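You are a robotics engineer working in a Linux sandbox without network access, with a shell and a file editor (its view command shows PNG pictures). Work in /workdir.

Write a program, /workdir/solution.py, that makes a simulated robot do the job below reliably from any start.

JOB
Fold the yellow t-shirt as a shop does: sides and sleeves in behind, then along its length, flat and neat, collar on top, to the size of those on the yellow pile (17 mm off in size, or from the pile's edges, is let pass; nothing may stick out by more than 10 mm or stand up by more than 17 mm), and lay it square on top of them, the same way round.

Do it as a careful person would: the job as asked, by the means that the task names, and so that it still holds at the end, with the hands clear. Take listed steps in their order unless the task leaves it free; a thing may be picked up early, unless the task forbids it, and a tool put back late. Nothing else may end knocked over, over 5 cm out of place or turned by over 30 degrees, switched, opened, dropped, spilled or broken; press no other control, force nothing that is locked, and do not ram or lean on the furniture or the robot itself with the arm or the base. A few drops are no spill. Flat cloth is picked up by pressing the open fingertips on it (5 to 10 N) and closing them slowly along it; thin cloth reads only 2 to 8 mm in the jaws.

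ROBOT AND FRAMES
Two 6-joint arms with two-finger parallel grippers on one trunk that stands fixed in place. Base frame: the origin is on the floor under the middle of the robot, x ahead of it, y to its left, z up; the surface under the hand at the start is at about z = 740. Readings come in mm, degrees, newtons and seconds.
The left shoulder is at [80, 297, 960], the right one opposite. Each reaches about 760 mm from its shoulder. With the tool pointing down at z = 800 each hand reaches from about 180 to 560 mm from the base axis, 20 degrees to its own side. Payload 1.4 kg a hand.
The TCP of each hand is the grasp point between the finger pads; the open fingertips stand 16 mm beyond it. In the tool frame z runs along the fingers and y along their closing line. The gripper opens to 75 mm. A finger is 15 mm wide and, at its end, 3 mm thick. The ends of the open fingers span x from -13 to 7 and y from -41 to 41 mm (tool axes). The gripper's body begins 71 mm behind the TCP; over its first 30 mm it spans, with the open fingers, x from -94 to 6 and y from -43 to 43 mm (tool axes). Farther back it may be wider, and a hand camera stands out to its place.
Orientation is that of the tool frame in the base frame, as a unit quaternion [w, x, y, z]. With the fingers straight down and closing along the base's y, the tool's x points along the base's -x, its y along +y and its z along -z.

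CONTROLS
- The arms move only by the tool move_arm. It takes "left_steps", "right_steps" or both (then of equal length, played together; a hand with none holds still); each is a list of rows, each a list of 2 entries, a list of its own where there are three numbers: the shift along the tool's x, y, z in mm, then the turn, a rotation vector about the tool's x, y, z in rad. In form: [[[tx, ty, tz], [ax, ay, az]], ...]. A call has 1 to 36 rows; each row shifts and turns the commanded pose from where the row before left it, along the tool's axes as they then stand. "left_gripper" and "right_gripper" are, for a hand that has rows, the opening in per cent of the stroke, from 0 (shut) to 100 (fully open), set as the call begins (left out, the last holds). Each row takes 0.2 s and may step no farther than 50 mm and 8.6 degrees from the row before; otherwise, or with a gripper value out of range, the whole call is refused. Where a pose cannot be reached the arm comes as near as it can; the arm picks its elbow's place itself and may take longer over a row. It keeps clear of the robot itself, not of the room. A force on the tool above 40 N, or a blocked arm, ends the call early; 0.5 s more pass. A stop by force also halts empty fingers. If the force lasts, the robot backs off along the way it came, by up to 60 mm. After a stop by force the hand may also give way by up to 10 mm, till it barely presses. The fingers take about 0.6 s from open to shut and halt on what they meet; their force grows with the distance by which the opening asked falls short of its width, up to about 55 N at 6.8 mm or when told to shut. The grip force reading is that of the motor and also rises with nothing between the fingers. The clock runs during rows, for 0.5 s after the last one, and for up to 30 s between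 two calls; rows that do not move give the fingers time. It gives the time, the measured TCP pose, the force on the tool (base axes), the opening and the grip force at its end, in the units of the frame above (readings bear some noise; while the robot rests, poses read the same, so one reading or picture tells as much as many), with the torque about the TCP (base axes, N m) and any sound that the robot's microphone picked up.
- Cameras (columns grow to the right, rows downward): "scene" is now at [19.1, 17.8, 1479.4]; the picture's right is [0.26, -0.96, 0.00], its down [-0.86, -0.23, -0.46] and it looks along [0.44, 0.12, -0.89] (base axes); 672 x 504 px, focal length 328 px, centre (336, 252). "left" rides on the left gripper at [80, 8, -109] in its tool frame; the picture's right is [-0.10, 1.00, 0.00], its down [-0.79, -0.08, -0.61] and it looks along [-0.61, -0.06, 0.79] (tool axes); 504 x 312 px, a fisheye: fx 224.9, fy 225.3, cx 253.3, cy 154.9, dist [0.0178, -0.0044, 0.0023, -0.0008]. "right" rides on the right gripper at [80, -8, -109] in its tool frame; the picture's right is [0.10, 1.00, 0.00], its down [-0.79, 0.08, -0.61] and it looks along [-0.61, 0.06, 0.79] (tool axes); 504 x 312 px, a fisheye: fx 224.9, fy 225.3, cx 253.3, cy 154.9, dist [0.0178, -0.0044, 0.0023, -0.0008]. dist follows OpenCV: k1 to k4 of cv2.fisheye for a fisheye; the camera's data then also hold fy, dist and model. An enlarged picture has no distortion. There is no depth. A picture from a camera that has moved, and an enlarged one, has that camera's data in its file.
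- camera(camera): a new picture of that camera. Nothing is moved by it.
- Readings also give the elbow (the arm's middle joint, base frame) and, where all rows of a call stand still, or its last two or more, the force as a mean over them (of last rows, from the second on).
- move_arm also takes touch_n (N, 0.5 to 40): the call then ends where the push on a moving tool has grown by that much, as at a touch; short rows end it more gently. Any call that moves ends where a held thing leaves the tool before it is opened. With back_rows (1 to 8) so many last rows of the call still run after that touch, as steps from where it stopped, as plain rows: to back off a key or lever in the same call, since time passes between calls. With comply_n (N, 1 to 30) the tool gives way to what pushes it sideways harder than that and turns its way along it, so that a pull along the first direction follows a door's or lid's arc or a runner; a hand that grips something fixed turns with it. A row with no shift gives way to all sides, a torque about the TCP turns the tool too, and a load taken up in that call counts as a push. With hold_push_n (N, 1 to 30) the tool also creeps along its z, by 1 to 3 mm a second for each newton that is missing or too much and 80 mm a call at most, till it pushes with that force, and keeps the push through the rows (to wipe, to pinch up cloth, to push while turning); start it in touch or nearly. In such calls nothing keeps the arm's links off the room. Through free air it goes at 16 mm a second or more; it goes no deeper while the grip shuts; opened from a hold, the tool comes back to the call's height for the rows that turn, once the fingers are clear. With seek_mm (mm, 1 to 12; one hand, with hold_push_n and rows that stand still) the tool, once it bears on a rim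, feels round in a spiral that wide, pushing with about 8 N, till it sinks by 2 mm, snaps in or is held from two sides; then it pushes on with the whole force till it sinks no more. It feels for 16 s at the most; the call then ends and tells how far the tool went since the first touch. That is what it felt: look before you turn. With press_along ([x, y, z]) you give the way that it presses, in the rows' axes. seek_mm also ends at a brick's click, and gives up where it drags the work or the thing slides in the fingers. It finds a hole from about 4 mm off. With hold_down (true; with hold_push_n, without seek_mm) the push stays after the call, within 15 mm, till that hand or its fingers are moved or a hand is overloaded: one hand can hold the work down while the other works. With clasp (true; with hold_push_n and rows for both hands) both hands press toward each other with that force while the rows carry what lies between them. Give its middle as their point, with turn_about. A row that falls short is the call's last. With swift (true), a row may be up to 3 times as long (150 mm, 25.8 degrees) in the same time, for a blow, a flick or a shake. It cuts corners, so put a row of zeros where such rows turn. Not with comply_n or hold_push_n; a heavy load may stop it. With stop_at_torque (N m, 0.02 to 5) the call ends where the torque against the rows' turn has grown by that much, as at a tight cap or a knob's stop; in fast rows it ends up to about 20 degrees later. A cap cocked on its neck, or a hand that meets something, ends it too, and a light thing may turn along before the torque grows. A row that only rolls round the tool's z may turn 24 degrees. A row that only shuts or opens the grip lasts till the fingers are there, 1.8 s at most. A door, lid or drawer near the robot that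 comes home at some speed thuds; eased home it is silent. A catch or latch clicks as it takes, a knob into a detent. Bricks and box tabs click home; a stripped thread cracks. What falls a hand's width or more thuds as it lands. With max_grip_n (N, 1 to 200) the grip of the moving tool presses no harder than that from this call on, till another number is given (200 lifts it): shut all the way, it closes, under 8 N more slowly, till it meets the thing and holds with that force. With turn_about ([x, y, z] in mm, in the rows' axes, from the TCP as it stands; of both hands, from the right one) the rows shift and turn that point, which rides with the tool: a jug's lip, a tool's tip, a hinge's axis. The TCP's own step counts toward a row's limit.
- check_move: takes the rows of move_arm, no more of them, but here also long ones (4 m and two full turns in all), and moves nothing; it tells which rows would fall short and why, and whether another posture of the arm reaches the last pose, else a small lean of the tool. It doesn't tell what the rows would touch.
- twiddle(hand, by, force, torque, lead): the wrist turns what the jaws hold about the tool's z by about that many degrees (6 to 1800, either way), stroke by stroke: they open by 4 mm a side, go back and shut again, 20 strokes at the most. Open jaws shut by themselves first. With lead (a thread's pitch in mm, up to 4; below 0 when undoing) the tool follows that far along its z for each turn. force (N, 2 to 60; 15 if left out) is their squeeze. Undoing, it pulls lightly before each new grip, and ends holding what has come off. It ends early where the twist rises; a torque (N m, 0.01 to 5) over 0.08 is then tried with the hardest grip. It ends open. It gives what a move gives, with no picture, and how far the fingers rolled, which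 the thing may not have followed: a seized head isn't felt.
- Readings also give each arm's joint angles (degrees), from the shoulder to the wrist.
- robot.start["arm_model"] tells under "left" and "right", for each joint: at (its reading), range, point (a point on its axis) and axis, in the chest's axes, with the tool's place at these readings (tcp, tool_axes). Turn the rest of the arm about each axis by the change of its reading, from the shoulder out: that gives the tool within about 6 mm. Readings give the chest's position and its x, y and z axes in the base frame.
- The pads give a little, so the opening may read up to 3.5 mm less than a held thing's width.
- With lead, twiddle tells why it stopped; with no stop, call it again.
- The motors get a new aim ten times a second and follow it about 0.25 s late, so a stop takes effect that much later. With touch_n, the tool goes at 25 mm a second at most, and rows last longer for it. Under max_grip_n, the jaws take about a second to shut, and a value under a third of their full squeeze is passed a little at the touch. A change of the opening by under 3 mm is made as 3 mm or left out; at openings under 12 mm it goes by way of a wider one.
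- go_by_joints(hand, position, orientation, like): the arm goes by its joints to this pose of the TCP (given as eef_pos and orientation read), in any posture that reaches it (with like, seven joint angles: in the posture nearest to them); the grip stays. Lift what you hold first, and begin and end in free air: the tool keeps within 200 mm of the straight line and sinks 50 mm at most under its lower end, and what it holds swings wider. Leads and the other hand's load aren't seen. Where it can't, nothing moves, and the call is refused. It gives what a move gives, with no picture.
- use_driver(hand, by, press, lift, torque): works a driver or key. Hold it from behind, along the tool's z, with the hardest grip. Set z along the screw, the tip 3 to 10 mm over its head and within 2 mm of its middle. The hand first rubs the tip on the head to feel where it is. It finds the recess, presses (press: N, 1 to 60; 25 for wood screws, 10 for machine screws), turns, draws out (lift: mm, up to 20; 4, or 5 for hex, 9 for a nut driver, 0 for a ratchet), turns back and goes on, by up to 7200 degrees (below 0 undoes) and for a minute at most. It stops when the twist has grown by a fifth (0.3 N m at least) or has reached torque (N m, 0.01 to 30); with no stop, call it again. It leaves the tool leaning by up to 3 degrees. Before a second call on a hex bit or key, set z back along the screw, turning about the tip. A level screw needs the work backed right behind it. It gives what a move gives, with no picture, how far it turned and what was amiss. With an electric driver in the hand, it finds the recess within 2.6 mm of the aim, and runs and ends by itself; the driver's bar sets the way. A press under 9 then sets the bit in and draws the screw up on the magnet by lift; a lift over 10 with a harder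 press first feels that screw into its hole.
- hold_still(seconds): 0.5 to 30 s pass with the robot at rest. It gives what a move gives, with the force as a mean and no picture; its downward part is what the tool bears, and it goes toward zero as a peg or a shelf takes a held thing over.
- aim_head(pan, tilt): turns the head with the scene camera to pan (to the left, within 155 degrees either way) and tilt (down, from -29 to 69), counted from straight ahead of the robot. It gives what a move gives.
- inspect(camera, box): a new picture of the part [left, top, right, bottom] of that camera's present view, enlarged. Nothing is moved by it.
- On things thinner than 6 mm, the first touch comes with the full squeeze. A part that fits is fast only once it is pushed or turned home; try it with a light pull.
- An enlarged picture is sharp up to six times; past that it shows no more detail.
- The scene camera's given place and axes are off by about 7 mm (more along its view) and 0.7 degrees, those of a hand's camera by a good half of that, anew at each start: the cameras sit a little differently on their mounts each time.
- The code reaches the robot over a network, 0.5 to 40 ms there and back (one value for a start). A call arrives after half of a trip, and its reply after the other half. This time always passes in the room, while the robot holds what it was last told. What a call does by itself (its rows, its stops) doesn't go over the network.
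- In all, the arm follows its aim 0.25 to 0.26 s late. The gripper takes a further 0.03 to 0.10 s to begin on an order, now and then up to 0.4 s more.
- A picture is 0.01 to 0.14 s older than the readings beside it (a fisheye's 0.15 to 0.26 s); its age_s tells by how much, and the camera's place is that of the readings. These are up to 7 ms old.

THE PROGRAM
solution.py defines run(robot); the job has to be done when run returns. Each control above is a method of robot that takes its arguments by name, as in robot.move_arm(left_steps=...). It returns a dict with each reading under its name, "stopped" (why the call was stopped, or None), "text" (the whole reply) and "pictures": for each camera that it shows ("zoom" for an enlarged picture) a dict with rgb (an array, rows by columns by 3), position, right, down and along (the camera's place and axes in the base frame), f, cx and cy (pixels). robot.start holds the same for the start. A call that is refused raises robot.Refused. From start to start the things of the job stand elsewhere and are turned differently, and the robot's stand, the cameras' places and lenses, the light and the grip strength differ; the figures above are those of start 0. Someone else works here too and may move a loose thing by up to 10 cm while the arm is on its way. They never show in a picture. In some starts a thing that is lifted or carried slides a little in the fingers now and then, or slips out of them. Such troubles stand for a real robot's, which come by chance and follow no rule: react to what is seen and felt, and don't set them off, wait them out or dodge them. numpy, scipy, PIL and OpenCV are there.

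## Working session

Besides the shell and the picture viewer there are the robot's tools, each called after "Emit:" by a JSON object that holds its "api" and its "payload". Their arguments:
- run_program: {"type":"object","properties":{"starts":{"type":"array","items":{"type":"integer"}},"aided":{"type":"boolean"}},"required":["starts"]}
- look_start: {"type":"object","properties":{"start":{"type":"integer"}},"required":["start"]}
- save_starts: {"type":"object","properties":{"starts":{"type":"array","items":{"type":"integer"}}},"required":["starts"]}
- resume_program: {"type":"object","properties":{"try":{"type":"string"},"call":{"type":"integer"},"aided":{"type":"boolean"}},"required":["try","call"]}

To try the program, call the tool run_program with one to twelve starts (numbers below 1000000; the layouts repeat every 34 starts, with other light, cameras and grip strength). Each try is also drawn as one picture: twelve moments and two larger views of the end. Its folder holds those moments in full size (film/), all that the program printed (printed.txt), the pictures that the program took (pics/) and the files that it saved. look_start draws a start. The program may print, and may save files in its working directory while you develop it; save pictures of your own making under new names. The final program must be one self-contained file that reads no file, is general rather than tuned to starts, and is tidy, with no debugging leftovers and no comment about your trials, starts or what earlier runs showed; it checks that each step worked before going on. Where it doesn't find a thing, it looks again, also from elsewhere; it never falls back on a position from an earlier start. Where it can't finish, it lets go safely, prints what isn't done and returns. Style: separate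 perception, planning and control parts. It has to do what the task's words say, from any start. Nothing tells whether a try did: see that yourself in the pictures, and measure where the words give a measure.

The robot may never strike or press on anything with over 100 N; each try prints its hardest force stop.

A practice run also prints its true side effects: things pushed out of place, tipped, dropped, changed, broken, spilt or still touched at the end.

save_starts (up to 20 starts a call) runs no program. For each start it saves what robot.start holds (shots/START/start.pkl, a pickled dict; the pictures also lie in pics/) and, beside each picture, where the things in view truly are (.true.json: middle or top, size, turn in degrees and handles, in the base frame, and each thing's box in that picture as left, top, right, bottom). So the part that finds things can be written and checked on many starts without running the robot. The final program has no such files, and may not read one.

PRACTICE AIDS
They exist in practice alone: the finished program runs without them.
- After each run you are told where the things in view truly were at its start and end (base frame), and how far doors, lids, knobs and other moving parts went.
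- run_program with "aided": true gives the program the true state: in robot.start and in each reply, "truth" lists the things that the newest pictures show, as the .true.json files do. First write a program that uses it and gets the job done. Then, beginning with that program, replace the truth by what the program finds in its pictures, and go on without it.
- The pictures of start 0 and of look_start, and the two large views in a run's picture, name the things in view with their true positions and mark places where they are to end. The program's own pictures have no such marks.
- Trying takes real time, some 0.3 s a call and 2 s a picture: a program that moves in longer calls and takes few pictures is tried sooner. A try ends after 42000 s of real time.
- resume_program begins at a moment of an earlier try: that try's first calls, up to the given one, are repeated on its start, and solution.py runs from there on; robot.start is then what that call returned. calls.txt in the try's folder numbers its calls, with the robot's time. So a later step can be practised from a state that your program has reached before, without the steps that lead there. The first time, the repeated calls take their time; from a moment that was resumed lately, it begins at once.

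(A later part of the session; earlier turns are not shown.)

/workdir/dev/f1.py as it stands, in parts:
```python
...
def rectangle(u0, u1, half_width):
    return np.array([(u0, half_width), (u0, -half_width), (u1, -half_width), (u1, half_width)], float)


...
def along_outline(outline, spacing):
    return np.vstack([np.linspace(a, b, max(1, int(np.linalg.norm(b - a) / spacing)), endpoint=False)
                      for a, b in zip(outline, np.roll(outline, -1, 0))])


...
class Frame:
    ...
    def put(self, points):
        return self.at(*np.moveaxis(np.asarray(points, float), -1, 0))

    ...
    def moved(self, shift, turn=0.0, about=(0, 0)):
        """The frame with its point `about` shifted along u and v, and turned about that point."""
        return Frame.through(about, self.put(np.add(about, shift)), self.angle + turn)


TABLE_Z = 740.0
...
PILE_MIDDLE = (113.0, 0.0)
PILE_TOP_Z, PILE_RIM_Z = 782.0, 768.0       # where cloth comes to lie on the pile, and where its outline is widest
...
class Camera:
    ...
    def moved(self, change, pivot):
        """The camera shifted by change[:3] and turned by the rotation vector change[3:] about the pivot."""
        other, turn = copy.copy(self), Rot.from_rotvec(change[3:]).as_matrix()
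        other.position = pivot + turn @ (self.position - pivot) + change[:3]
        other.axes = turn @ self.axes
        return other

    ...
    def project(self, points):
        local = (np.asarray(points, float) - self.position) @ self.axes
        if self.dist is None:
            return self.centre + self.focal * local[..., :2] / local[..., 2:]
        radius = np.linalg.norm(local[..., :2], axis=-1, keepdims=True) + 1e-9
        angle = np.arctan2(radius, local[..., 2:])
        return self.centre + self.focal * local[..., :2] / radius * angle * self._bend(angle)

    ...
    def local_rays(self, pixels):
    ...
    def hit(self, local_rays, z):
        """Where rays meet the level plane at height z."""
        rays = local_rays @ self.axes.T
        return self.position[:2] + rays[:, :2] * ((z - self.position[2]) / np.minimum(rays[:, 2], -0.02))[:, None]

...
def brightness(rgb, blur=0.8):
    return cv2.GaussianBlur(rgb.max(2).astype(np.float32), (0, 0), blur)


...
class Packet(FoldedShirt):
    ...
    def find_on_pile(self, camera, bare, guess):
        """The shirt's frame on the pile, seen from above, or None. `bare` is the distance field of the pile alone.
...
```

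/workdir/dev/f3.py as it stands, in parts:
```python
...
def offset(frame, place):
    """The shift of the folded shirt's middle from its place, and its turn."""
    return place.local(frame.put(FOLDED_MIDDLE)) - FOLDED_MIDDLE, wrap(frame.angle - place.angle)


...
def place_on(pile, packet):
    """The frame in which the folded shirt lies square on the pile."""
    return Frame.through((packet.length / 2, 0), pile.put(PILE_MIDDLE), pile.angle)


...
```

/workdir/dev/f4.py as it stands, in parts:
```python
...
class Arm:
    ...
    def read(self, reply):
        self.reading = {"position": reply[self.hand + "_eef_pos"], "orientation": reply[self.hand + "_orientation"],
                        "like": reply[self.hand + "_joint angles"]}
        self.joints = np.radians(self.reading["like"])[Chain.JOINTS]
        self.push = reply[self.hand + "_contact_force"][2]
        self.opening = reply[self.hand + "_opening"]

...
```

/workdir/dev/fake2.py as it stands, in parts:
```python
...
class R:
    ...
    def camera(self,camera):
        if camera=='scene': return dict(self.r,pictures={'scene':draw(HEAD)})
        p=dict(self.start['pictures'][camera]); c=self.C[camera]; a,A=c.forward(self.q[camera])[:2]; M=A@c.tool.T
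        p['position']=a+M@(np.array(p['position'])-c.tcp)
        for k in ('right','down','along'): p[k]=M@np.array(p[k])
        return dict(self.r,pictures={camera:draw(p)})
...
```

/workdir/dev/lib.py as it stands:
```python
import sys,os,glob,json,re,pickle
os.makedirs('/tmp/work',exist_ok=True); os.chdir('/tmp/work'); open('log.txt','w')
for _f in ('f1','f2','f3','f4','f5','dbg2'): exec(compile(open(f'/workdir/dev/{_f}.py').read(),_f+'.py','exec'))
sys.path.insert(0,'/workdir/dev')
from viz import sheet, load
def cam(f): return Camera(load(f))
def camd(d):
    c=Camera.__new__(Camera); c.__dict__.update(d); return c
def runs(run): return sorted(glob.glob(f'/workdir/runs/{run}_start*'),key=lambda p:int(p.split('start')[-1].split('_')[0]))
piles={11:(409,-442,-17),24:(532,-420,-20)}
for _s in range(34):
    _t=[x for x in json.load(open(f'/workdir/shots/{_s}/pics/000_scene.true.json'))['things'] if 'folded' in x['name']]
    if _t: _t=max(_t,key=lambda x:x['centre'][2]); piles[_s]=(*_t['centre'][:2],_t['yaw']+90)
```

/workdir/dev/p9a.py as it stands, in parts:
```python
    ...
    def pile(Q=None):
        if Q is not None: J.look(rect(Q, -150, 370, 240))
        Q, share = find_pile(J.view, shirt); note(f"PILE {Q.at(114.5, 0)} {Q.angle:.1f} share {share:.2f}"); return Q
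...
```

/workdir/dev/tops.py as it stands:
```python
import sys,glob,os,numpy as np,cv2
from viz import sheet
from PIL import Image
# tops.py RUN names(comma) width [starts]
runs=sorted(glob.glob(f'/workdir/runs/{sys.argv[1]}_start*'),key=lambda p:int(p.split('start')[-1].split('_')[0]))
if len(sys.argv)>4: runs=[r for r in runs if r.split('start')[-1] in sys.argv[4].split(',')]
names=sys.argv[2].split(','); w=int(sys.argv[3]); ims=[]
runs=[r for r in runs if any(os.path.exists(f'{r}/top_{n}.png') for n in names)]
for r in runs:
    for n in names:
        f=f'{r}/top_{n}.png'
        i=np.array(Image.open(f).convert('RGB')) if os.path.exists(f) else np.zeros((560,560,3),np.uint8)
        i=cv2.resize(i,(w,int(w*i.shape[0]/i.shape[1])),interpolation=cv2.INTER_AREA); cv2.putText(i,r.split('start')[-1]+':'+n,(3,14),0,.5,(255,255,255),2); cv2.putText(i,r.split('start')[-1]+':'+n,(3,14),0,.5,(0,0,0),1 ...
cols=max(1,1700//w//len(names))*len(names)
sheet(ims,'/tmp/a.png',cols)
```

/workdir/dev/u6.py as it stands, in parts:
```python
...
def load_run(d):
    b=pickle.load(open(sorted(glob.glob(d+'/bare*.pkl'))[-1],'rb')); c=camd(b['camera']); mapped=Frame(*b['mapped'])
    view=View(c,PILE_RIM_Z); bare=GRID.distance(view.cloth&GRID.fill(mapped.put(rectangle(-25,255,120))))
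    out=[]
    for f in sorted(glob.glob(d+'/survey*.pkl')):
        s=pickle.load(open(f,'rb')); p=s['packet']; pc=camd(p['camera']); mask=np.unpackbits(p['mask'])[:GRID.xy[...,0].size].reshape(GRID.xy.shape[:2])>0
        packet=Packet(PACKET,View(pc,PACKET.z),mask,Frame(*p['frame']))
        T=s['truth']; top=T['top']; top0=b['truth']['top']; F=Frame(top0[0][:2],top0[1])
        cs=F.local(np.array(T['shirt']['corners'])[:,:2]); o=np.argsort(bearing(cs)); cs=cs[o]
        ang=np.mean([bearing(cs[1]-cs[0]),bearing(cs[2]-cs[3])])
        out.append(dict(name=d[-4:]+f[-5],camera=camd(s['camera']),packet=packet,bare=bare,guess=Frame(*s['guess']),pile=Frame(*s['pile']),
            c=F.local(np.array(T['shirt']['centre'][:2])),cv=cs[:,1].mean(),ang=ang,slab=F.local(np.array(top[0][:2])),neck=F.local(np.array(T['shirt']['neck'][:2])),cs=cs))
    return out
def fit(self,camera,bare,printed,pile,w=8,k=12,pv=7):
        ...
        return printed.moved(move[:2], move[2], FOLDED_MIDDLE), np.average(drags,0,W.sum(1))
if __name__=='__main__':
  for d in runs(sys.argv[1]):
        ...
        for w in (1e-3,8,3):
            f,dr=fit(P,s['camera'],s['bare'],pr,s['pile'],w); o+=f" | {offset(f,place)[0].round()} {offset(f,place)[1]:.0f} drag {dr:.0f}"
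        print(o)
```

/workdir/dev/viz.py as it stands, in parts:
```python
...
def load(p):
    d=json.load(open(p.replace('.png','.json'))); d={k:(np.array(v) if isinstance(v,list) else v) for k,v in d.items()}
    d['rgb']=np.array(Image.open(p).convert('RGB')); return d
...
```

```bash
cd /workdir/dev; sed -n '/^class Shirt/,$p' f1.py
```

```text
class Shirt:
    """The shirt as it was seen at one stage of the folding."""

    def __init__(self, stage, view, mask):
        self.stage, self.view, self.mask, self.field = stage, view, mask, GRID.distance(mask)

    def _cells(self, frame, u, v):
        return GRID.sample(self.mask.astype(np.float32), frame.at(*np.meshgrid(u, v, indexing="ij"))) > 0.5

    def side_edge(self, frame, side, u_range):
        """u and v along the cloth's left (side 1) or right (side -1) edge."""
        u, v = np.arange(*u_range, dtype=float), np.arange(-300.0, 300.0)
        cells = self._cells(frame, u, v)
        return u[cells.any(1)], side * np.where(cells[cells.any(1)], side * v, -np.inf).max(1)

    def end_edge(self, frame, end, v_range):
        """v and u along the cloth's collar end (end 1) or other end (end -1)."""
        u, v = np.arange(-60.0, 520.0), np.arange(*v_range, dtype=float)
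        cells = self._cells(frame, u, v).T
        return v[cells.any(1)], end * np.where(cells[cells.any(1)], end * u, -np.inf).max(1)


class SpreadShirt(Shirt):
    """A shirt lying wide. Its outline is bent smoothly onto the cloth's edge, to tell where each point has got to."""

    KNOTS = np.array([(u, v) for u in (0, 110, 220, 330, 440) for v in (-260, -130, 0, 130, 260)], float)
    FREEDOM = np.r_[40, 25, 25, [9] * len(KNOTS)]

    def __init__(self, stage, view, mask, guess):
        super().__init__(stage, view, mask)
        self.guess, self.weights = guess, np.zeros((len(self.FREEDOM), 2))
        points, edge = along_outline(stage.outline, 5), guess.local(GRID.contour(mask))
        edge, edge_normals, basis = edge[::3], outward_normals(edge, 4)[::3], self._basis(points)
        for width in (30, 30, 20, 20, 14, 10, 10, 7, 7, 5, 5, 4, 4):
            bent = points + basis @ self.weights
            normals = outward_normals(bent, 1)
            ours, theirs = np.c_[bent, width * normals], np.c_[edge, width * edge_normals]
            i = np.r_[np.arange(len(bent)), cKDTree(ours).query(theirs)[1]]
            j = np.r_[cKDTree(theirs).query(ours)[1], np.arange(len(edge))]
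            gaps = np.linalg.norm(edge[j] - bent[i], axis=1)
            trust = 1 / (1 + (gaps / width) ** 2) / width
            ways = np.vstack([normals[i], 0.15 * normals[i, ::-1] * (1, -1)]) * np.tile(trust, 2)[:, None]
            rows = (np.tile(basis[i], (2, 1))[:, :, None] * ways[:, None]).reshape(len(ways), -1)
            wanted = (np.tile(edge[j] - points[i], (2, 1)) * ways).sum(1)
            self.weights = np.linalg.solve(rows.T @ rows + 4 * np.eye(rows.shape[1]), rows.T @ wanted).reshape(-1, 2)
        self.fits = (gaps < 8).mean() > 0.72 and np.abs(self.weights[1:]).max() < 3.5
        hem, collar = self.at((0, 0)), self.at((430, 0))
        self.frame = Frame(hem, guess.angle + wrap(bearing(collar - hem) - guess.angle))
        note(f"{stage.name}: shift {guess.local(hem)} {self.frame.angle - guess.angle:.1f} share {(gaps < 8).mean():.2f} strain {np.abs(self.weights[1:]).max():.1f} at {self.frame.put(OPEN_MIDDLE)} {self.frame.angle:.1f}")
        keep(stage.name, view, self.frame, [self.at(along_outline(stage.outline, 10))])

    def _basis(self, points):
        bumps = np.exp(-((points[..., None, :] - self.KNOTS) ** 2).sum(-1) / (2 * 110 ** 2))
        return np.concatenate([np.ones_like(points[..., :1]), (points - (220, 0)) / 200, bumps], -1) * self.FREEDOM

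    def at(self, points):
        points = np.asarray(points, float)
        return self.guess.put(points + self._basis(points) @ self.weights)


class FoldedShirt(Shirt):
    """A shirt with both sides folded in: its frame runs along them."""

    def __init__(self, stage, view, mask, guess):
        super().__init__(stage, view, mask)
        length = stage.outline[:, 0].max()
        frame = Frame.through((length / 2, 0), GRID.xy[mask].mean(0), guess.angle)
        for _ in range(3):
            slope, offset = np.mean([line_fit(*self.side_edge(frame, side, (20, length - 45))) for side in (1, -1)], 0)
            frame = frame.moved((0, offset), np.degrees(np.arctan(slope)))
            frame = frame.moved((np.median(self.end_edge(frame, -1, (-70, 70))[1]), 0))
        self.frame = Frame(frame.origin, wrap(frame.angle))
        self.sides = {side: self.side_edge(frame, side, (10, length - 35)) for side in (1, -1)}
        self.collar_end = self.end_edge(frame, 1, (-85, 85))
        self.length = np.percentile(self.collar_end[1], 95)
        self.width = np.median(self.sides[1][1]) - np.median(self.sides[-1][1])
        self.fits = abs(self.length - length) < 50 and abs(self.width - FOLDED_WIDTH) < 40
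        ring = frame.local(GRID.contour(mask))
        self.rim = np.c_[ring, outward_normals(ring, 5)][::2]
        note(f"{stage.name}: at {frame.origin} {frame.angle:.1f} shift {guess.local(frame.origin)} {frame.angle - guess.angle:.1f} left {self.sides[1][1][::int(length / 10)]} right {self.sides[-1][1][::int(length / 10)]} end {self.length:.0f} width {self.width:.0f} {self.collar_end[1][::17]}")
        keep(stage.name, view, frame, [frame.put(stage.outline)], z=view.z, u=(-40, length + 30), v=(-150, 150))

    def side_at(self, side, u):
        return float(np.interp(u, *self.sides[side]))


class Packet(FoldedShirt):
    """The fully folded shirt. Where its edges don't stand out, it is followed by its print."""

    PRINT_U, PRINT_V = (6, 170), (-57, 58)

    def __init__(self, stage, view, mask, guess):
        super().__init__(stage, view, mask, guess)
        # A thick thing seen at a slant looks larger than it is; two heights together leave its true outline.
        self.field = GRID.distance(mask & View(view.camera, view.z - 4).cloth & View(view.camera, view.z + 4).cloth)
        self.template = self._print(view.camera, ink(view.camera.rgb), self.frame, TABLE_Z + PRINT_HEIGHT, 0)

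    def _print(self, camera, image, frame, z, margin):
        u, v = (np.arange(a - margin, b + margin, GRID.CELL) for a, b in (self.PRINT_U, self.PRINT_V))
        pixels = camera.pixels(frame.at(*np.meshgrid(u, v, indexing="ij")), z)
        return cv2.GaussianBlur(cv2.remap(image, pixels, None, cv2.INTER_LINEAR), (0, 0), 1.2)

    def find_print(self, camera, guess, reach=45, turn=24):
        """The shirt's frame on the pile as its print tells it, or None."""
        image, found = ink(camera.rgb), []
        for angle in np.arange(-turn, turn + 1, 1.5):
            frame = guess.moved((0, 0), angle, FOLDED_MIDDLE)
            seen = self._print(camera, image, frame, PILE_TOP_Z + PRINT_HEIGHT, reach)
            scores = np.nan_to_num(cv2.matchTemplate(seen, self.template, cv2.TM_CCOEFF_NORMED))
            _, score, _, place = cv2.minMaxLoc(scores)
            found.append((score, frame.angle, *frame.put(np.array(place[::-1]) * GRID.CELL - reach + FOLDED_MIDDLE)))
        found = np.array(found)
        _, angle, *middle = np.average(found, 0, np.exp((found[:, 0] - found[:, 0].max()) / 0.015))
        note(f"  print {guess.local(middle) - FOLDED_MIDDLE} {angle - guess.angle:.1f} score {found[:, 0].max():.2f}")
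        return Frame.through(FOLDED_MIDDLE, middle, angle) if found[:, 0].max() > 0.45 else None

    def find_on_pile(self, camera, bare, guess):
        """The shirt's frame on the pile, seen from above, or None. `bare` is the distance field of the pile alone.

        The print gives a first idea; then the outlines of shirt and pile together have to make the one that is seen.
        """
        printed = self.find_print(camera, guess)
        if printed is None:
            return None
        rays = edge_rays(camera)
        heights = np.interp(printed.local(camera.hit(rays, PILE_TOP_Z + 12))[:, 0], (150, 215), (PRINT_HEIGHT - 2, 7))
        edge = printed.local(camera.hit(rays, PILE_TOP_Z + heights)) - FOLDED_MIDDLE
        to_pile = GRID.sample(bare, camera.hit(rays, PILE_RIM_Z))
        near = np.nonzero((np.minimum(to_pile, GRID.sample(self.field, self.frame.put(edge + FOLDED_MIDDLE))) < 25)
                          & (to_pile > -8))[0]
        if len(near) < 100:
            return printed
        edge, to_pile = edge[near[::len(near) // 100]], to_pile[near[::len(near) // 100]]
        steps = np.arange(-20, 21, 2.0)
        moves = np.stack(np.meshgrid(steps, steps, steps[::2] / 2), -1).reshape(-1, 3)
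        (u, v), (cos, sin) = np.moveaxis(edge - moves[:, None, :2], -1, 0), direction(moves[:, 2:])
        points = np.stack([u * cos + v * sin, v * cos - u * sin], -1)
        gaps = np.minimum(GRID.sample(self.field, self.frame.put(points + FOLDED_MIDDLE)), to_pile)
        costs = 12 * np.log1p((gaps / 4) ** 2).mean(1) + ((moves / (7, 7, 4)) ** 2).sum(1) / 2
        move = np.average(moves, 0, np.exp(costs.min() - costs))
        note(f"  union {move} cost {costs.min():.1f} overhang {np.percentile(to_pile, [50, 90, 98])}")
        return printed.moved(move[:2], move[2], FOLDED_MIDDLE)


@dataclass(eq=False)
class Stage:
    """A stage of the folding: the shirt's outline, the height at which it shows, and how it is measured."""
    name: str
    outline: np.ndarray
    z: float
    kind: type


OPEN = Stage("open", OPEN_OUTLINE, TABLE_Z + 2, SpreadShirt)
FLAPPED = Stage("folded on one side", FLAPPED_OUTLINE, TABLE_Z + 2, SpreadShirt)
STRIP = Stage("folded on both sides", rectangle(0, 430, FOLDED_WIDTH / 2), TABLE_Z + 6, FoldedShirt)
PACKET = Stage("folded", rectangle(0, 225, FOLDED_WIDTH / 2), TABLE_Z + 14, Packet)


def follow_edges(view, mask, rim, guess, reach, turn):
    """The frame in which the rim (u, v, outward normal) lies on the cloth's edge, or None. The robot may hide some."""
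    bright = view.render(brightness(view.camera.rgb, 1.0))
    dark = ndimage.binary_dilation(bright < 0.5 * np.percentile(bright[mask], 25), iterations=3) & ~mask
    field, dark, points, normals = GRID.distance(mask), dark.astype(np.float32), rim[:, :2], rim[:, 2:]

    def place(x):
        return guess.moved(x[:2], x[2], points.mean(0))

    def gaps(x):
        hidden = GRID.sample(dark, place(x).put(points + 5 * normals)) > 0.5
        return np.where(hidden, 4.0, GRID.sample(field, place(x).put(points)))

    def fit(x, width):
        return least_squares(gaps, x, loss="cauchy", f_scale=width, x_scale=[1, 1, 0.6], max_nfev=15)

    shifts = (-0.6 * reach, 0, 0.6 * reach)
    starts = sorted(((du, dv, angle) for du in shifts for dv in shifts for angle in (-turn / 2, turn / 2)),
                    key=lambda x: np.minimum(np.abs(gaps(x)), 25).sum())
    x = fit(min((fit(x, 6) for x in starts[:3]), key=lambda result: result.cost).x, 2.5).x
    note(f"  edges {x} share {(np.abs(gaps(x)) < 3.5).mean():.2f}")
    sound = (np.abs(gaps(x)) < 3.5).mean() > 0.35 and np.hypot(*x[:2]) < 1.6 * reach and abs(x[2]) < 2 * turn
    return place(x) if sound else None


class Eyes:
    """Finds the shirt and the pile with the scene camera."""

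    AIMS = ((-10, 60), (-24, 64), (4, 56), (-10, 60))      # of the head: pan and tilt

    def __init__(self, robot):
        self.robot, self.scene, self.pile, self.pile_view = robot, None, None, None
        self.alarmed = False

    def close_up(self, polygon, z):
        """An enlarged picture of the polygon."""
        pixels, size = self.scene.pixels(polygon, z), np.array(self.scene.rgb.shape[1::-1])
        half = min((np.ptp(pixels, axis=0) / size).max(), 1) * size / 2
        middle = np.clip((pixels.max(0) + pixels.min(0)) / 2, half, size - half)
        box = [int(x) for x in np.r_[middle - half, middle + half]]
        return Camera(self.robot.inspect(camera="scene", box=box)["pictures"]["zoom"])

    def _view(self, polygon, z):
        return View(self.close_up(polygon, z), z, polygon)

    def _off_pile(self):
        return True if self.pile is None else ~GRID.fill(self.pile.put(rectangle(-14, 234, 106)))

    def glimpse(self, stage, guess):
        """The patch of cloth that lies where the shirt is guessed to be."""
        around = rectangle(-60, stage.outline[:, 0].max() + 60, 300 if stage.kind is SpreadShirt else 200)
        view = self._view(guess.put(around), stage.z)
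        return Shirt(stage, view, view.patch(guess.put(stage.outline), self._off_pile()))

    def _measure(self, stage, guess):
        """The shirt near the guess, if it lies there as it should at this stage; else None."""
        seen = self.glimpse(stage, guess)
        fullness = GRID.area(seen.mask) / abs(signed_area(stage.outline))
        note(f"  area {fullness:.2f} whole {seen.view.shows_all_of(seen.mask)}")
        if not (0.72 < fullness < 1.25 and seen.view.shows_all_of(seen.mask)):
            return None
        shirt = stage.kind(stage, seen.view, seen.mask, guess)
        return shirt if shirt.fits else None

    def search(self, stages):
        """Look all over the table for the pile, and for the shirt at one of the (stage, angles)."""
        for pan, tilt in self.AIMS:
            self.robot.aim_head(pan=pan, tilt=tilt)
            self.scene = Camera(self.robot.camera(camera="scene")["pictures"]["scene"])
            for stage, angles in stages:
                rough = match_outline((View(self.scene, stage.z).cloth & self._off_pile()) - 0.5, stage.outline, angles)
                pile = find_pile(View(self.scene, PILE_RIM_Z), rough.put(stage.outline))
                note(f"SEARCH {stage.name} aim {pan} rough {rough.origin} {rough.angle:.0f} pile {pile and (pile.put(PILE_MIDDLE), round(pile.angle, 1))}")
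                self.pile = pile or self.pile
                shirt = self.pile and self._measure(stage, rough)
                if shirt:
                    return shirt
        raise Setback("the shirt can't be found lying flat" if self.pile else "the pile can't be found")

    def find(self, places):
        """The shirt at one of the (stage, frame), or wherever else it has got to."""
        for stage, frame in places:
            shirt = self._measure(stage, frame)
            if shirt:
                return shirt
        return self.search([(stage, frame.angle + np.arange(-40, 41, 4)) for stage, frame in places])

    def measure_pile(self, packet):
        """Look closely at the pile. Gives False if it isn't where it was, after searching for it."""
        self.pile_view = self._view(self.pile.put(rectangle(-120, 350, 220)), PILE_RIM_Z)
        pile = find_pile(self.pile_view, packet.frame.put(rectangle(0, packet.length, packet.width / 2 + 5)))
        note(f"PILE {pile and (pile.put((108, 0)), round(pile.angle, 1))}")
        if pile is None:
            self.search([(PACKET, [packet.frame.angle])])
        self.pile = pile or self.pile
        return pile is not None

    def check_unmoved(self, view):
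        """Make sure that no cloth has come to lie where the view showed none. Twice in a row, it is only the light."""
        bare = view.seen & GRID.fill(view.polygon) & (GRID.distance(view.cloth) > 8)
        new = ndimage.binary_opening(self._view(view.polygon, view.z).cloth & bare, iterations=2)
        note(f"  new cloth {GRID.area(new):.0f}")
        self.alarmed = GRID.area(new) > 1500 and not self.alarmed
        if self.alarmed:
            raise Setback("something on the table has been moved")

    def follow(self, shirt, part, guess, reach, turn):
        """The frame of a folded shirt that is being pulled, from a part of its rim that is on the table; or None."""
        rim = shirt.rim[part(*shirt.rim[:, :2].T)]
        view = self._view(guess.put(rim[:, :2].mean(0) + rectangle(-160, 160, 160)), shirt.stage.z)
        mask = view.patch(guess.put(rim[:, :2].mean(0) + rectangle(-50, 50, 50)))
        found = follow_edges(view, mask, rim, guess, reach, turn) if mask.any() else None
        keep("follow", view, guess, [(found or guess).put(rim[i:i + 1, :2]) for i in range(0, len(rim), 2)], z=view.z, u=(-90, 330), v=(-190, 190))
        return found
```

```bash
cd /workdir/dev; sed -n '/^def linear_light/,/^class View/p' f1.py; cat > u7.py <<'EOF'
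exec(open('/workdir/dev/u6.py').read().split("def fit(")[0])
import time
def steadied(camera, earlier, pile):
    pixels = np.stack(np.meshgrid(np.arange(12, 492, 3), np.arange(12, 300, 3)), -1).reshape(-1, 2)
    local = earlier.local_rays(pixels); rays = local @ earlier.axes.T
    points = earlier.position + rays * ((TABLE_Z - earlier.position[2]) / np.minimum(rays[:, 2], -0.3))[:, None]
    rim = earlier.pixels(along_outline(pile.put(rectangle(-70, 300, 165)), 20), PILE_TOP_Z)
    off = np.array([cv2.pointPolygonTest(rim, (float(x), float(y)), False) < 0 for x, y in pixels])
    off &= (local[:, 2] > np.cos(np.radians(58))) & ((np.abs(pixels[:, 0] - 260) > 170) | (pixels[:, 1] < 105))
    pixels, points = pixels[off], points[off]
    move, freedom = np.zeros(6), np.r_[6, 6, 6, [0.04] * 3]
    for blur in 10, 4, 1.5:
        then, now = (brightness(c.rgb, blur) - brightness(c.rgb, 3 * blur) for c in (earlier, camera))
        wanted = then[pixels[:, 1], pixels[:, 0]]
        scale = wanted.std()
        def gaps(x):
            seen = ndimage.map_coordinates(now, camera.moved(x * freedom, camera.position).project(points).T[::-1], order=1, mode="nearest")
            return np.r_[(seen - wanted) / scale * 3, x]
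        r = least_squares(gaps, move, loss="soft_l1", diff_step=None, max_nfev=20)
        move = r.x
    return camera.moved(move * freedom, camera.position), move*freedom, np.mean(gaps(move)**2)/9, np.mean(gaps(0*move)**2)/9
if __name__=='__main__':
  for d in sum([runs(r) for r in sys.argv[1:]],[]):
    if d[-4:] in ('1170','1200','1413'): continue
    b=pickle.load(open(sorted(glob.glob(d+'/bare*.pkl'))[-1],'rb')); B=camd(b['camera'])
    for s in load_run(d):
        t=time.time(); C,m,e,e0=steadied(s['camera'],B,s['pile']); t=time.time()-t
        mid=s['pile'].put(PILE_MIDDLE); ray=s['camera'].local_rays(s['camera'].pixels(mid[None],800)); sh=s['pile'].local(C.hit(ray,800)[0])-PILE_MIDDLE
        P=s['packet']; place=place_on(s['pile'],P); o=''
        for c in s['camera'],C:
            f=P.find_on_pile(c,s['bare'],s['guess']); o+=f" | {offset(f,place)[0].round()} {offset(f,place)[1]:.0f}"
        print(f"{s['name']} true {s['c'].round()} cv {s['cv']:3.0f} a {s['ang']:3.0f}  move {m[:3].round()} {np.degrees(m[3:])} shift {sh.round()} err {e0:.2f}->{e:.2f} t {t:.1f}",o)
EOF
timeout 560 python3 u7.py 032 031
```

```text
def linear_light(rgb, blur):
    """The logarithm of each colour's light with the tone curve undone, so that sun and shade differ by a constant."""
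    level = cv2.GaussianBlur(rgb.astype(np.float32), (0, 0), blur)
    return np.log((level + 6) / (268 - level))


def yellowness(rgb):
    light = linear_light(rgb, 0.8)
    return light[..., 1] - light[..., 2]


def brightness(rgb, blur=0.8):
    return cv2.GaussianBlur(rgb.max(2).astype(np.float32), (0, 0), blur)


def cloth_level(values):
    """The yellowness half way between the table's and the cloth's."""
    level = 0.8
    for _ in range(3):
        if min((values > level).sum(), (values < level).sum()) < 50:
            break
        level = (np.median(values[values > level]) + np.median(values[values < level])) / 2
    return float(np.clip(level, 0.55, 1.15))


def ink(rgb):
    """1 on the shirt's print, which is darker and less red than the cloth round it; 0 on cloth, table and robot."""
    light = linear_light(rgb, 1.0)
    red, yellow = light[..., 0] - light[..., 1], light[..., 1] - light[..., 2]
    cloth = (yellow > 0.8) & (light[..., 0] > -1.15)
    if not cloth.any():
        return np.zeros_like(red)
    pale = np.clip((np.median(red[cloth]) - red - 0.15) / 0.3, 0, 1)
    coloured = np.clip((yellow - 0.2 * np.median(yellow[cloth])) / 0.1, 0, 1)
    return pale * coloured * (light[..., 1] < np.percentile(light[..., 1][cloth], 80))


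def edge_rays(camera):
    """Rays (camera axes) down to the places where cloth meets table, leaving out the dark robot."""
    yellow, bright = yellowness(camera.rgb), brightness(camera.rgb)
    level = cloth_level(yellow[bright > 70])
    cloth = yellow > level
    if not (cloth & (bright > 70)).any():
        return np.zeros((0, 3))
    usable = ~ndimage.binary_dilation(bright < 0.5 * np.percentile(bright[cloth & (bright > 70)], 25), iterations=4)
    pixels = []
    for axis, (a, b) in enumerate(((np.s_[:, :-1], np.s_[:, 1:]), (np.s_[:-1], np.s_[1:]))):
        rows, columns = np.nonzero((cloth[a] != cloth[b]) & usable[a])
        found = np.c_[columns, rows].astype(float)
        first, second = yellow[a][rows, columns], yellow[b][rows, columns]
        found[:, axis] += (level - first) / (second - first)
        pixels.append(found)
    rays = camera.local_rays(np.vstack(pixels))
    return rays[rays @ camera.axes[2] < -0.15]


def register(camera, field, z, prior, pivot):
    """Move the camera till the cloth edges that it sees lie on those of the distance field.

    Gives the move, its covariance, and which edge points then agree.
    """
    rays = edge_rays(camera)
    rays = rays[np.abs(GRID.sample(field, camera.hit(rays, z))) < 80]
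    rays = rays[::max(1, len(rays) // 500)]
    change, belief = np.zeros(6), np.linalg.inv(prior)
    if len(rays) < 30:
        return change, prior, np.zeros(1, bool)

    def gaps(move):
        return GRID.sample(field, camera.moved(move, pivot).hit(rays, z))

    for width in (40, 30, 20, 14, 10, 7, 5, 4, 3, 2.5, 2, 2, 2):
        gap = gaps(change)
        slope = np.array([(gaps(change + step) - gap) / step.sum() for step in np.diag([0.3] * 3 + [0.001] * 3)]).T
        noise = np.maximum(np.linalg.norm(slope[:, 3:], axis=1) / camera.focal[0], 1.0)
        weight = 1 / (1 + (gap / noise / width) ** 2) ** 2 / (2 * noise * width) ** 2
        normal = slope.T @ (weight[:, None] * slope) + belief
        change = change - np.linalg.solve(normal, slope.T @ (weight * gap) + belief @ change)
    return change, np.linalg.inv(normal), np.abs(gap) < 2.5 * noise


def fingertip_pixel(camera, expected):
    """The point of the dark finger near the expected pixel, or None where it doesn't stand out."""
    left, top = np.round(expected).astype(int) - 24
    window = brightness(camera.rgb, 0.7)[top:top + 60, left:left + 49]
    finger, ground = np.percentile(window[-15:], 10), np.percentile(window[:8], 10)
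    labels, _ = ndimage.label(window < (finger + ground) / 2)
    if ground < 1.7 * finger + 10 or not labels[-1].any():
        return None
    rows, columns = np.nonzero(labels == np.bincount(labels[-1])[1:].argmax() + 1)
    point = rows <= rows.min() + 2
    if rows.min() < 3 or point.sum() > 24:
        return None
    return np.array([columns[point].mean() + left, rows.min() + top])


class View:
18371 true [-3.  8.] cv   3 a  -0  move [0. 1. 0.] [ 0.2 -0.   0.5] shift [0. 3.] err 0.76->0.47 t 0.3  | [7. 1.] -1 | [7. 4.] 0
18731 true [-12.   8.] cv   3 a  -3  move [ 1.  0. -1.] [0.2 0.1 0.6] shift [-0.  2.] err 0.58->0.18 t 0.3  | [-0.  9.] 1 | [-1. 12.] 2
19081 true [-3.  6.] cv  -1 a  -3  move [ 2. -0. -1.] [0.5 0.1 0.5] shift [1. 4.] err 0.85->0.13 t 0.3  | [8. 2.] 5 | [9. 6.] 5
19082 true [-4.  2.] cv  -7 a  -6  move [1. 1. 0.] [0.1 0.  0.2] shift [1. 2.] err 0.21->0.12 t 0.3  | [5. 7.] 1 | [6. 9.] 2
19441 true [-8.  2.] cv   0 a  -4  move [-0.  1. -0.] [0.4 0.3 0.7] shift [-1.  5.] err 1.03->0.06 t 0.3  | [ 3. -2.] -1 | [2. 3.] -0
19801 true [-13.   6.] cv   5 a  -1  move [-0. -0. -1.] [ 0.2 -0.1  0.4] shift [-1.  1.] err 0.56->0.43 t 0.3  | [-5. -0.] 5 | [-5.  1.] 6
19802 true [-15.  13.] cv  10 a  -3  move [ 0. -0. -1.] [-0.5 -0.  -0.1] shift [ 0. -3.] err 0.70->0.43 t 0.3  | [-8. 10.] -1 | [-8.  6.] -1
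20171 true [-11.  15.] cv   2 a  -5  move [-1.  0. -1.] [ 0.3 -0.3  0.4] shift [0. 3.] err 0.88->0.72 t 0.3  | [ 0. 10.] -1 | [ 0. 13.] -0
20531 true [-16.   9.] cv   5 a  -3  move [0. 1. 1.] [0.3 0.1 0.5] shift [-0.  3.] err 0.76->0.42 t 0.3  | [-1. 10.] -1 | [-1. 13.] -1
20891 true [-5. -3.] cv  -2 a   0  move [ 0. -1.  0.] [-0.1 -0.7  0.4] shift [ 5. -1.] err 0.37->0.11 t 0.3  | [-0.  5.] 7 | [6. 4.] 7
20892 true [ -1. -11.] cv  -4 a   0  move [ -4.   2. -16.] [2.8 2.4 0.7] shift [-23.  20.] err 2.35->0.18 t 0.3  | [ 39. -35.] 5 | [ 8. -9.] 1
20893 true [-34.  24.] cv  14 a  -2  move [ 1. -0. -1.] [-0.5 -0.4  0.4] shift [ 2. -2.] err 0.56->0.12 t 0.3  | [-27.  21.] -5 | [-25.  19.] -5
20894 true [-25.  13.] cv   1 a  -7  move [-1.  1. -8.] [1.4 0.7 0.5] shift [-7. 10.] err 2.11->0.13 t 0.3  | [ 1. -7.] -6 | [-7.  2.] -6
21261 true [-3. 17.] cv  13 a  -1  move [ 0.  1. -2.] [ 0.4 -0.5  0.3] shift [3. 3.] err 0.80->0.22 t 0.3  | [-6. 19.] 2 | [-2. 24.] 1
21262 true [0. 4.] cv  -1 a  -3  move [-0.  1. -2.] [ 0.3 -0.5  0.2] shift [3. 3.] err 0.64->0.22 t 0.3  | [-0.  2.] 1 | [3. 6.] 1
21631 true [-8. 10.] cv  13 a   2  move [-1. -3. -0.] [0.2 0.  0.5] shift [-1. -1.] err 0.78->0.71 t 0.3  | [4. 6.] 2 | [2. 5.] 2
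21981 true [-5. 12.] cv   8 a  -7  move [-0.  1.  0.] [ 0.1 -0.1  0.5] shift [0. 3.] err 0.66->0.23 t 0.3  | [ 8. 14.] -1 | [ 8. 17.] -1
21982 true [-14.   2.] cv  -4 a  -7  move [-0.  1. -0.] [ 0.  -0.1  0.6] shift [0. 3.] err 0.67->0.20 t 0.3  | [-6.  3.] -4 | [-5.  6.] -3
22331 true [-7.  5.] cv  -1 a  -3  move [ 0. -0. -1.] [ 0.3 -0.   0.5] shift [-0.  3.] err 0.54->0.11 t 0.3  | [2. 4.] 3 | [2. 7.] 3
14301 true [-26.   5.] cv  -3 a  -4  move [2. 1. 4.] [ 0.9  0.1 -0.1] shift [2. 7.] err 1.00->0.88 t 0.4  | [-20.  -1.] -1 | [-20.   7.] -1
14302 true [-19.  11.] cv   3 a  -8  move [3. 1. 5.] [ 0.3  0.7 -0.2] shift [1. 2.] err 0.89->0.89 t 0.3  | [-11.  11.] -4 | [-11.  15.] -4
14303 true [-13.  -1.] cv  -3 a  -5  move [5. 1. 6.] [ 0.8  0.9 -0.2] shift [1. 5.] err 0.94->0.89 t 0.3  | [-2. -5.] -5 | [-4. -0.] -5
14304 true [-9.  7.] cv   5 a  -3  move [3. 1. 5.] [ 0.3  0.7 -0.2] shift [1. 2.] err 0.89->0.88 t 0.3  | [-1.  8.] -2 | [-1. 12.] -2
14811 true [-18.  12.] cv   5 a  -7  move [-0. -2.  0.] [ 0.4 -0.4  0.6] shift [2. 3.] err 1.10->0.69 t 0.3  | [-9.  4.] -2 | [-7.  7.] -2
14812 true [-15.  10.] cv   3 a  -7  move [-0. -5.  0.] [ 0.3 -0.2  0.3] shift [ 2. -1.] err 0.82->0.61 t 0.3  | [-6.  6.] -1 | [-2.  5.] -1
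15161 true [-14.  -1.] cv  -4 a  -2  move [0. 5. 1.] [ 0.1  0.3 -0.3] shift [-2.  4.] err 0.78->0.72 t 0.4  | [-5.  3.] 4 | [-8.  7.] 3
15541 true [-12.   4.] cv  -1 a  -0  move [-1.  0. -1.] [ 0.1 -0.1  0.1] shift [-1.  1.] err 0.30->0.27 t 0.3  | [-4.  5.] 2 | [-5.  6.] 2
15941 true [-17.  -1.] cv  -7 a  -2  move [1. 1. 1.] [ 0.5  0.1 -0. ] shift [-1.  4.] err 0.84->0.75 t 0.3  | [-4.  1.] 1 | [-6.  5.] 1
16301 true [-14.  -2.] cv  -8 a  -0  move [-0.  1.  0.] [ 0.2  0.  -0. ] shift [-1.  2.] err 0.80->0.77 t 0.2  | [-7.  1.] -3 | [-8.  3.] -3
16581 true [-14.  10.] cv   3 a  -5  move [-0.  0. -0.] [ 0.2 -0.1  0.6] shift [1. 2.] err 0.41->0.07 t 0.3  | [1. 3.] -4 | [2. 5.] -4
16761 true [-12.  16.] cv   6 a  -2  move [ 0.  0. -0.] [0.3 0.2 0.5] shift [0. 3.] err 0.70->0.07 t 0.3  | [0. 6.] -11 | [-0.  8.] -14
16762 true [-17.  -2.] cv  -9 a   5  move [ 1. -0. -2.] [0.3 0.1 0.7] shift [0. 2.] err 0.63->0.04 t 0.3  | [-5. -2.] 9 | [-4.  1.] 9
16763 true [-20.   9.] cv   3 a   1  move [ 0.  1. -1.] [0.3 0.1 0.4] shift [1. 3.] err 0.39->0.05 t 0.3  | [-8.  5.] 3 | [-7.  8.] 3
17121 true [-12.  14.] cv   7 a  -2  move [-1.  2.  2.] [ 0.3 -0.3  0.1] shift [0. 4.] err 0.79->0.73 t 0.3  | [-6.  1.] -4 | [-7.  6.] -4
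17621 true [-8.  1.] cv  -5 a   1  move [0. 0. 0.] [0.4 0.2 0.5] shift [-0.  4.] err 0.88->0.48 t 0.3  | [2. 1.] 2 | [2. 5.] 2
17771 true [-16.  15.] cv  14 a  -0  move [ 1.  1. -1.] [0.4 0.1 0.5] shift [1. 4.] err 0.94->0.20 t 0.3  | [-2.  9.] 2 | [-0. 14.] 3
17772 true [-14.  11.] cv   8 a  -1  move [-0.  2. -1.] [ 0.1 -0.   0.2] shift [0. 3.] err 0.39->0.24 t 0.4  | [-2.  7.] 1 | [-1. 10.] 1
18291 true [-11.  14.] cv  13 a  -2  move [-1. -0. -2.] [ 0.  -0.3  0.2] shift [0. 0.] err 0.60->0.57 t 0.4  | [0. 9.] -2 | [ 0. 10.] -2
18292 true [-11.  10.] cv   6 a  -3  move [-1. -1. -1.] [ 0.1 -0.2  0.2] shift [-0.  0.] err 0.60->0.57 t 0.3  | [1. 4.] -2 | [0. 4.] -2
```

```bash
cd /workdir/runs; awk '/^folded on both sides/{f=1} /^LAY/{f=0} f' 032_start1944/log.txt | cut -c1-170 | grep -v TRUTH; echo; awk '/^folded on both sides/{f=1} /^LAY/{f=0} f' 032_start1837/log.txt | cut -c1-170 | grep -v TRUTH; echo; awk '/^folded:/{f=1} f' 032_start2163/log.txt | cut -c1-200 | grep -v TRUTH; cd ../dev; python3 tops.py 032 packet2,follow2,follow3,follow4,follow5 330 2163,1837
```

```text
folded on both sides: at [669.7 243.4] -133.6 shift [ -3.5 -18.7] 1.8 left [92. 91. 91. 91. 91. 90. 89. 91. 92.] right [-92. -92. -89. -91. -91. -90. -90. -91. -93.] end 
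  new cloth 0
  left sees: change [ 1.6 -8.4 -2.2] [ 0.5  1.7 -0.7] share 0.79 n 550 surprise 23
  right sees: change [ 1.  -1.3  0.8] [-0.2 -0.3 -0.3] share 0.63 n 277 surprise 1
[press 12 []] t=143.3 real=2603 gap=42
    l tip=[327.7   7.2 738. ] e=[-3.3  8.  -4. ] h/l/t=-43/32/6 F=9.8 o=54.4
    r tip=[ 441.6 -106.3  737.4] e=[ 2.4 -0.2  6.4] h/l/t=136/16/-3 F=11.2 o=54.2
  left touch: off -7.0
  right touch: off -6.6
  landed {'left': (array([-10.6,   1.2,  -8. ]), 0.0, 14.7), 'right': (array([10.8,  4.7, -2.7]), 4.5, 10.3)}
  MISSED ['left']
[press 2 []] t=150.6 real=2884 gap=44
    l tip=[332.3  10.3 739.7] e=[-5.  10.3 -2.3] h/l/t=-44/34/7 F=14.8 o=59.7
  left touch: off -5.3
  landed {'left': (array([-13.2,   2.6,  -7.2]), 2.3, 13.7)}
  edges [  0.7 -11.2   3.3] share 0.65

folded on both sides: at [680.5 244.4] -134.8 shift [ -0.8 -13.9] 1.8 left [83. 84. 88. 89. 90. 90. 89. 88. 90.] right [-84. -87. -88. -90. -90. -89. -89. -90. -91.] end 
  new cloth 0
  left sees: change [ 3.6 -7.5 -1.9] [ 0.6  0.9 -1. ] share 0.83 n 588 surprise 21
  right sees: change [ 0.6 -2.3  2.7] [-0.2 -0.  -0.8] share 0.66 n 276 surprise 4
[press 7 []] t=137.5 real=2036 gap=36
    l tip=[343.9  10.  739.2] e=[0.  2.2 2.2] h/l/t=-46/33/6 F=9.0 o=54.3
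    r tip=[453.4 -91.7 739.1] e=[2.  0.8 3.1] h/l/t=134/15/-3 F=9.7 o=54.1
  left touch: off -5.8
  right touch: off -4.9
  landed {'left': (array([12.6, 11.1, -4.7]), 2.6, 11.8), 'right': (array([ 4.2,  2.9, -2.7]), 3.9, 8.9)}
  edges [-3.4 -7.4  0.3] share 0.83

folded: at [311.5  14.7] 26.3 shift [27.3  5. ] 2.2 left [ 94.  95.  93.  91.  92.  93.  94.  97. 101.] right [-89. -92. -92. -93. -95. -95. -94. -94. -86.] end 230 width 188 [220. 226. 230. 219. 213.
PILE (array([ 309.7, -429.9]), -19.7)
  right sees: change [ 2.9 -1.8  7. ] [-0.1 -1.   0.4] share 0.86 n 407 surprise 11
  direct 1 627.3
  direct -1 288.2
PLAN Slide {'corner': 1, 'at': 127.6, 'cost': 0.2, 'miss': -0.0, 'slip': array([-16.7, -18. , -15.8, -12.7,  -8.4,  -2.2]), 'bows': array([-30.,  10.]), 'over': 0.0} to [ 580.6 -287.6] 5
  new cloth 0
  right sees: change [-3.6 -1.  -6.2] [-0.6  0.8  0.1] share 0.44 n 218 surprise 3
[press 2 []] t=173.4 real=2615 gap=372
    r tip=[456.4  -3.5 744.8] e=[-4.4 -4.  -0.5] h/l/t=25/9/14 F=9.6 o=55.1
  landed {'right': (array([-6.4,  5.9, -4. ]), 6.5, 10.8)}
[laid] t=180.6 real=2904 gap=523
    r tip=[ 605.5 -361.4  757.2] e=[ 5.8 -4.6  1. ] h/l/t=6/17/15 F=1.2 o=6.1
  area 0.94 whole True
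folded: at [ 477.6 -310. ] 6.6 shift [  7.4 -12.7] 1.3 left [ 97.  97.  96.  95.  94.  93.  95. 100. 104.] right [-87. -94. -95. -96. -96. -97. -95. -94. -92.] end 223 width 191 [215. 220. 225. 215. 2
PILE (array([ 309.8, -429.9]), -19.8)
  direct 1 -5.9
  direct -1 2079.0
PLAN Tow  to [ 308.6 -431.6] -20
  new cloth 0
  new cloth 0
  right sees: change [ 2.6 -0.7  0.9] [-0.1 -0.6 -0.1] share 0.52 n 258 surprise 1
[press 12 []] t=201.9 real=3117 gap=524
    r tip=[ 531.  -389.   743.3] e=[-5.5 -4.5  8.1] h/l/t=5/9/14 F=10.5 o=53.7
  landed {'right': (array([-3.6,  2.1, -4.4]), 5.1, 7.8)}
  tow grip [ 46.7 -78.3] left 321 turn -26 clamp -2 10
  leg to 210 hand [253.9 183.1] tail [179.4 253. ] dist 228 cost 0.6 {'miss': 0.4, 'slip': array([-29.8, -22.1, -14.1,  -8.4,  -3.1,   2.6]), 'bows': array([ 0., 20.]), 'over': 0.0}
[left 210] t=207.0 real=3311 gap=528
    r tip=[ 406.5 -405.6  834.7] e=[-1.7  1.  -5.3] h/l/t=-11/9/24 F=-0.5 o=5.1
  edges [-2.6  2.6 -2.4] share 1.00
  leg to 165 hand [165.8 126.8] tail [116.5 119.3] dist 177 cost 0.1 {'miss': -0.4, 'slip': array([-9.6, -6.8, -5.2, -3.9, -2.9, -2.1]), 'bows': array([0., 0.]), 'over': 0.0}
[left 165] t=208.1 real=3364 gap=530
    r tip=[ 365.  -419.2  839. ] e=[ 0.1 -0.3 -1. ] h/l/t=-12/10/24 F=-0.8 o=5.1
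  edges [-2.9 18.2  0.9] share 0.89
  leg to 125 hand [131.3 100. ] tail [ 89. 108.] dist 194 cost 0.4 {'miss': 1.2, 'slip': array([ 11.7,   3.3,  -4.5, -11.6, -17.8, -22.9]), 'bows': array([-24.4, -24.4]), 'over': 0.0}
[left 125] t=209.3 real=3412 gap=532
    r tip=[ 329.2 -444.3  840.4] e=[-1.   0.2  0.4] h/l/t=-12/10/24 F=-1.2 o=5.1
  edges [-1.3 17.9 -0.5] share 0.87
  leg to 90 hand [106.1  64.3] tail [57.  90.5] dist 204 cost 3.8 {'miss': 4.4, 'slip': array([ 27.8,   6. , -17.3, -34.2, -41.5, -41.2]), 'bows': array([-52.8, -21.1]), 'over': 0.0}
[left 90] t=210.5 real=3470 gap=533
    r tip=[ 299.2 -479.7  839.8] e=[ 2.  -0.8 -0.2] h/l/t=-9/10/24 F=-0.2 o=5.1
  SLAB top ([301, -432, 771], -23, 0)
  SLAB bottom ([318, -423, 750], -23, 0)
  edges [16.2  2.4 -7.5] share 0.74
  leg to 14 hand [89.7 20.8] tail [44.1 52. ] dist 210 cost 1.0 {'miss': -1.1, 'slip': array([-40. , -34.5, -31.3, -30.1, -30.9, -33.5]), 'bows': array([ 0. , -6.1]), 'over': 0.0}
[left 14] t=212.4 real=3557 gap=536
    r tip=[ 220.2 -471.1  796.7] e=[-1.   1.6 -1.3] h/l/t=-19/10/24 F=2.6 o=5.1
  print [ 4.6 11.2] 6.8 score 0.85
  finish off [-0.4  9.7] pull 3
[laid] t=213.4 real=3606 gap=536
    r tip=[ 214.9 -470.4  798. ] e=[-2.2  1.8  0. ] h/l/t=-20/9/24 F=-0.8 o=5.1
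  print [3.4 9.3] 6.4 score 0.89
  union [ 6.8 -4.2 -3.8] cost 8.6 overhang [ 9.2 22.9 28.4]
SURVEY (array([4.1, 5.5]), 1.8016926915544502) misfit [6.8 8.7]
```

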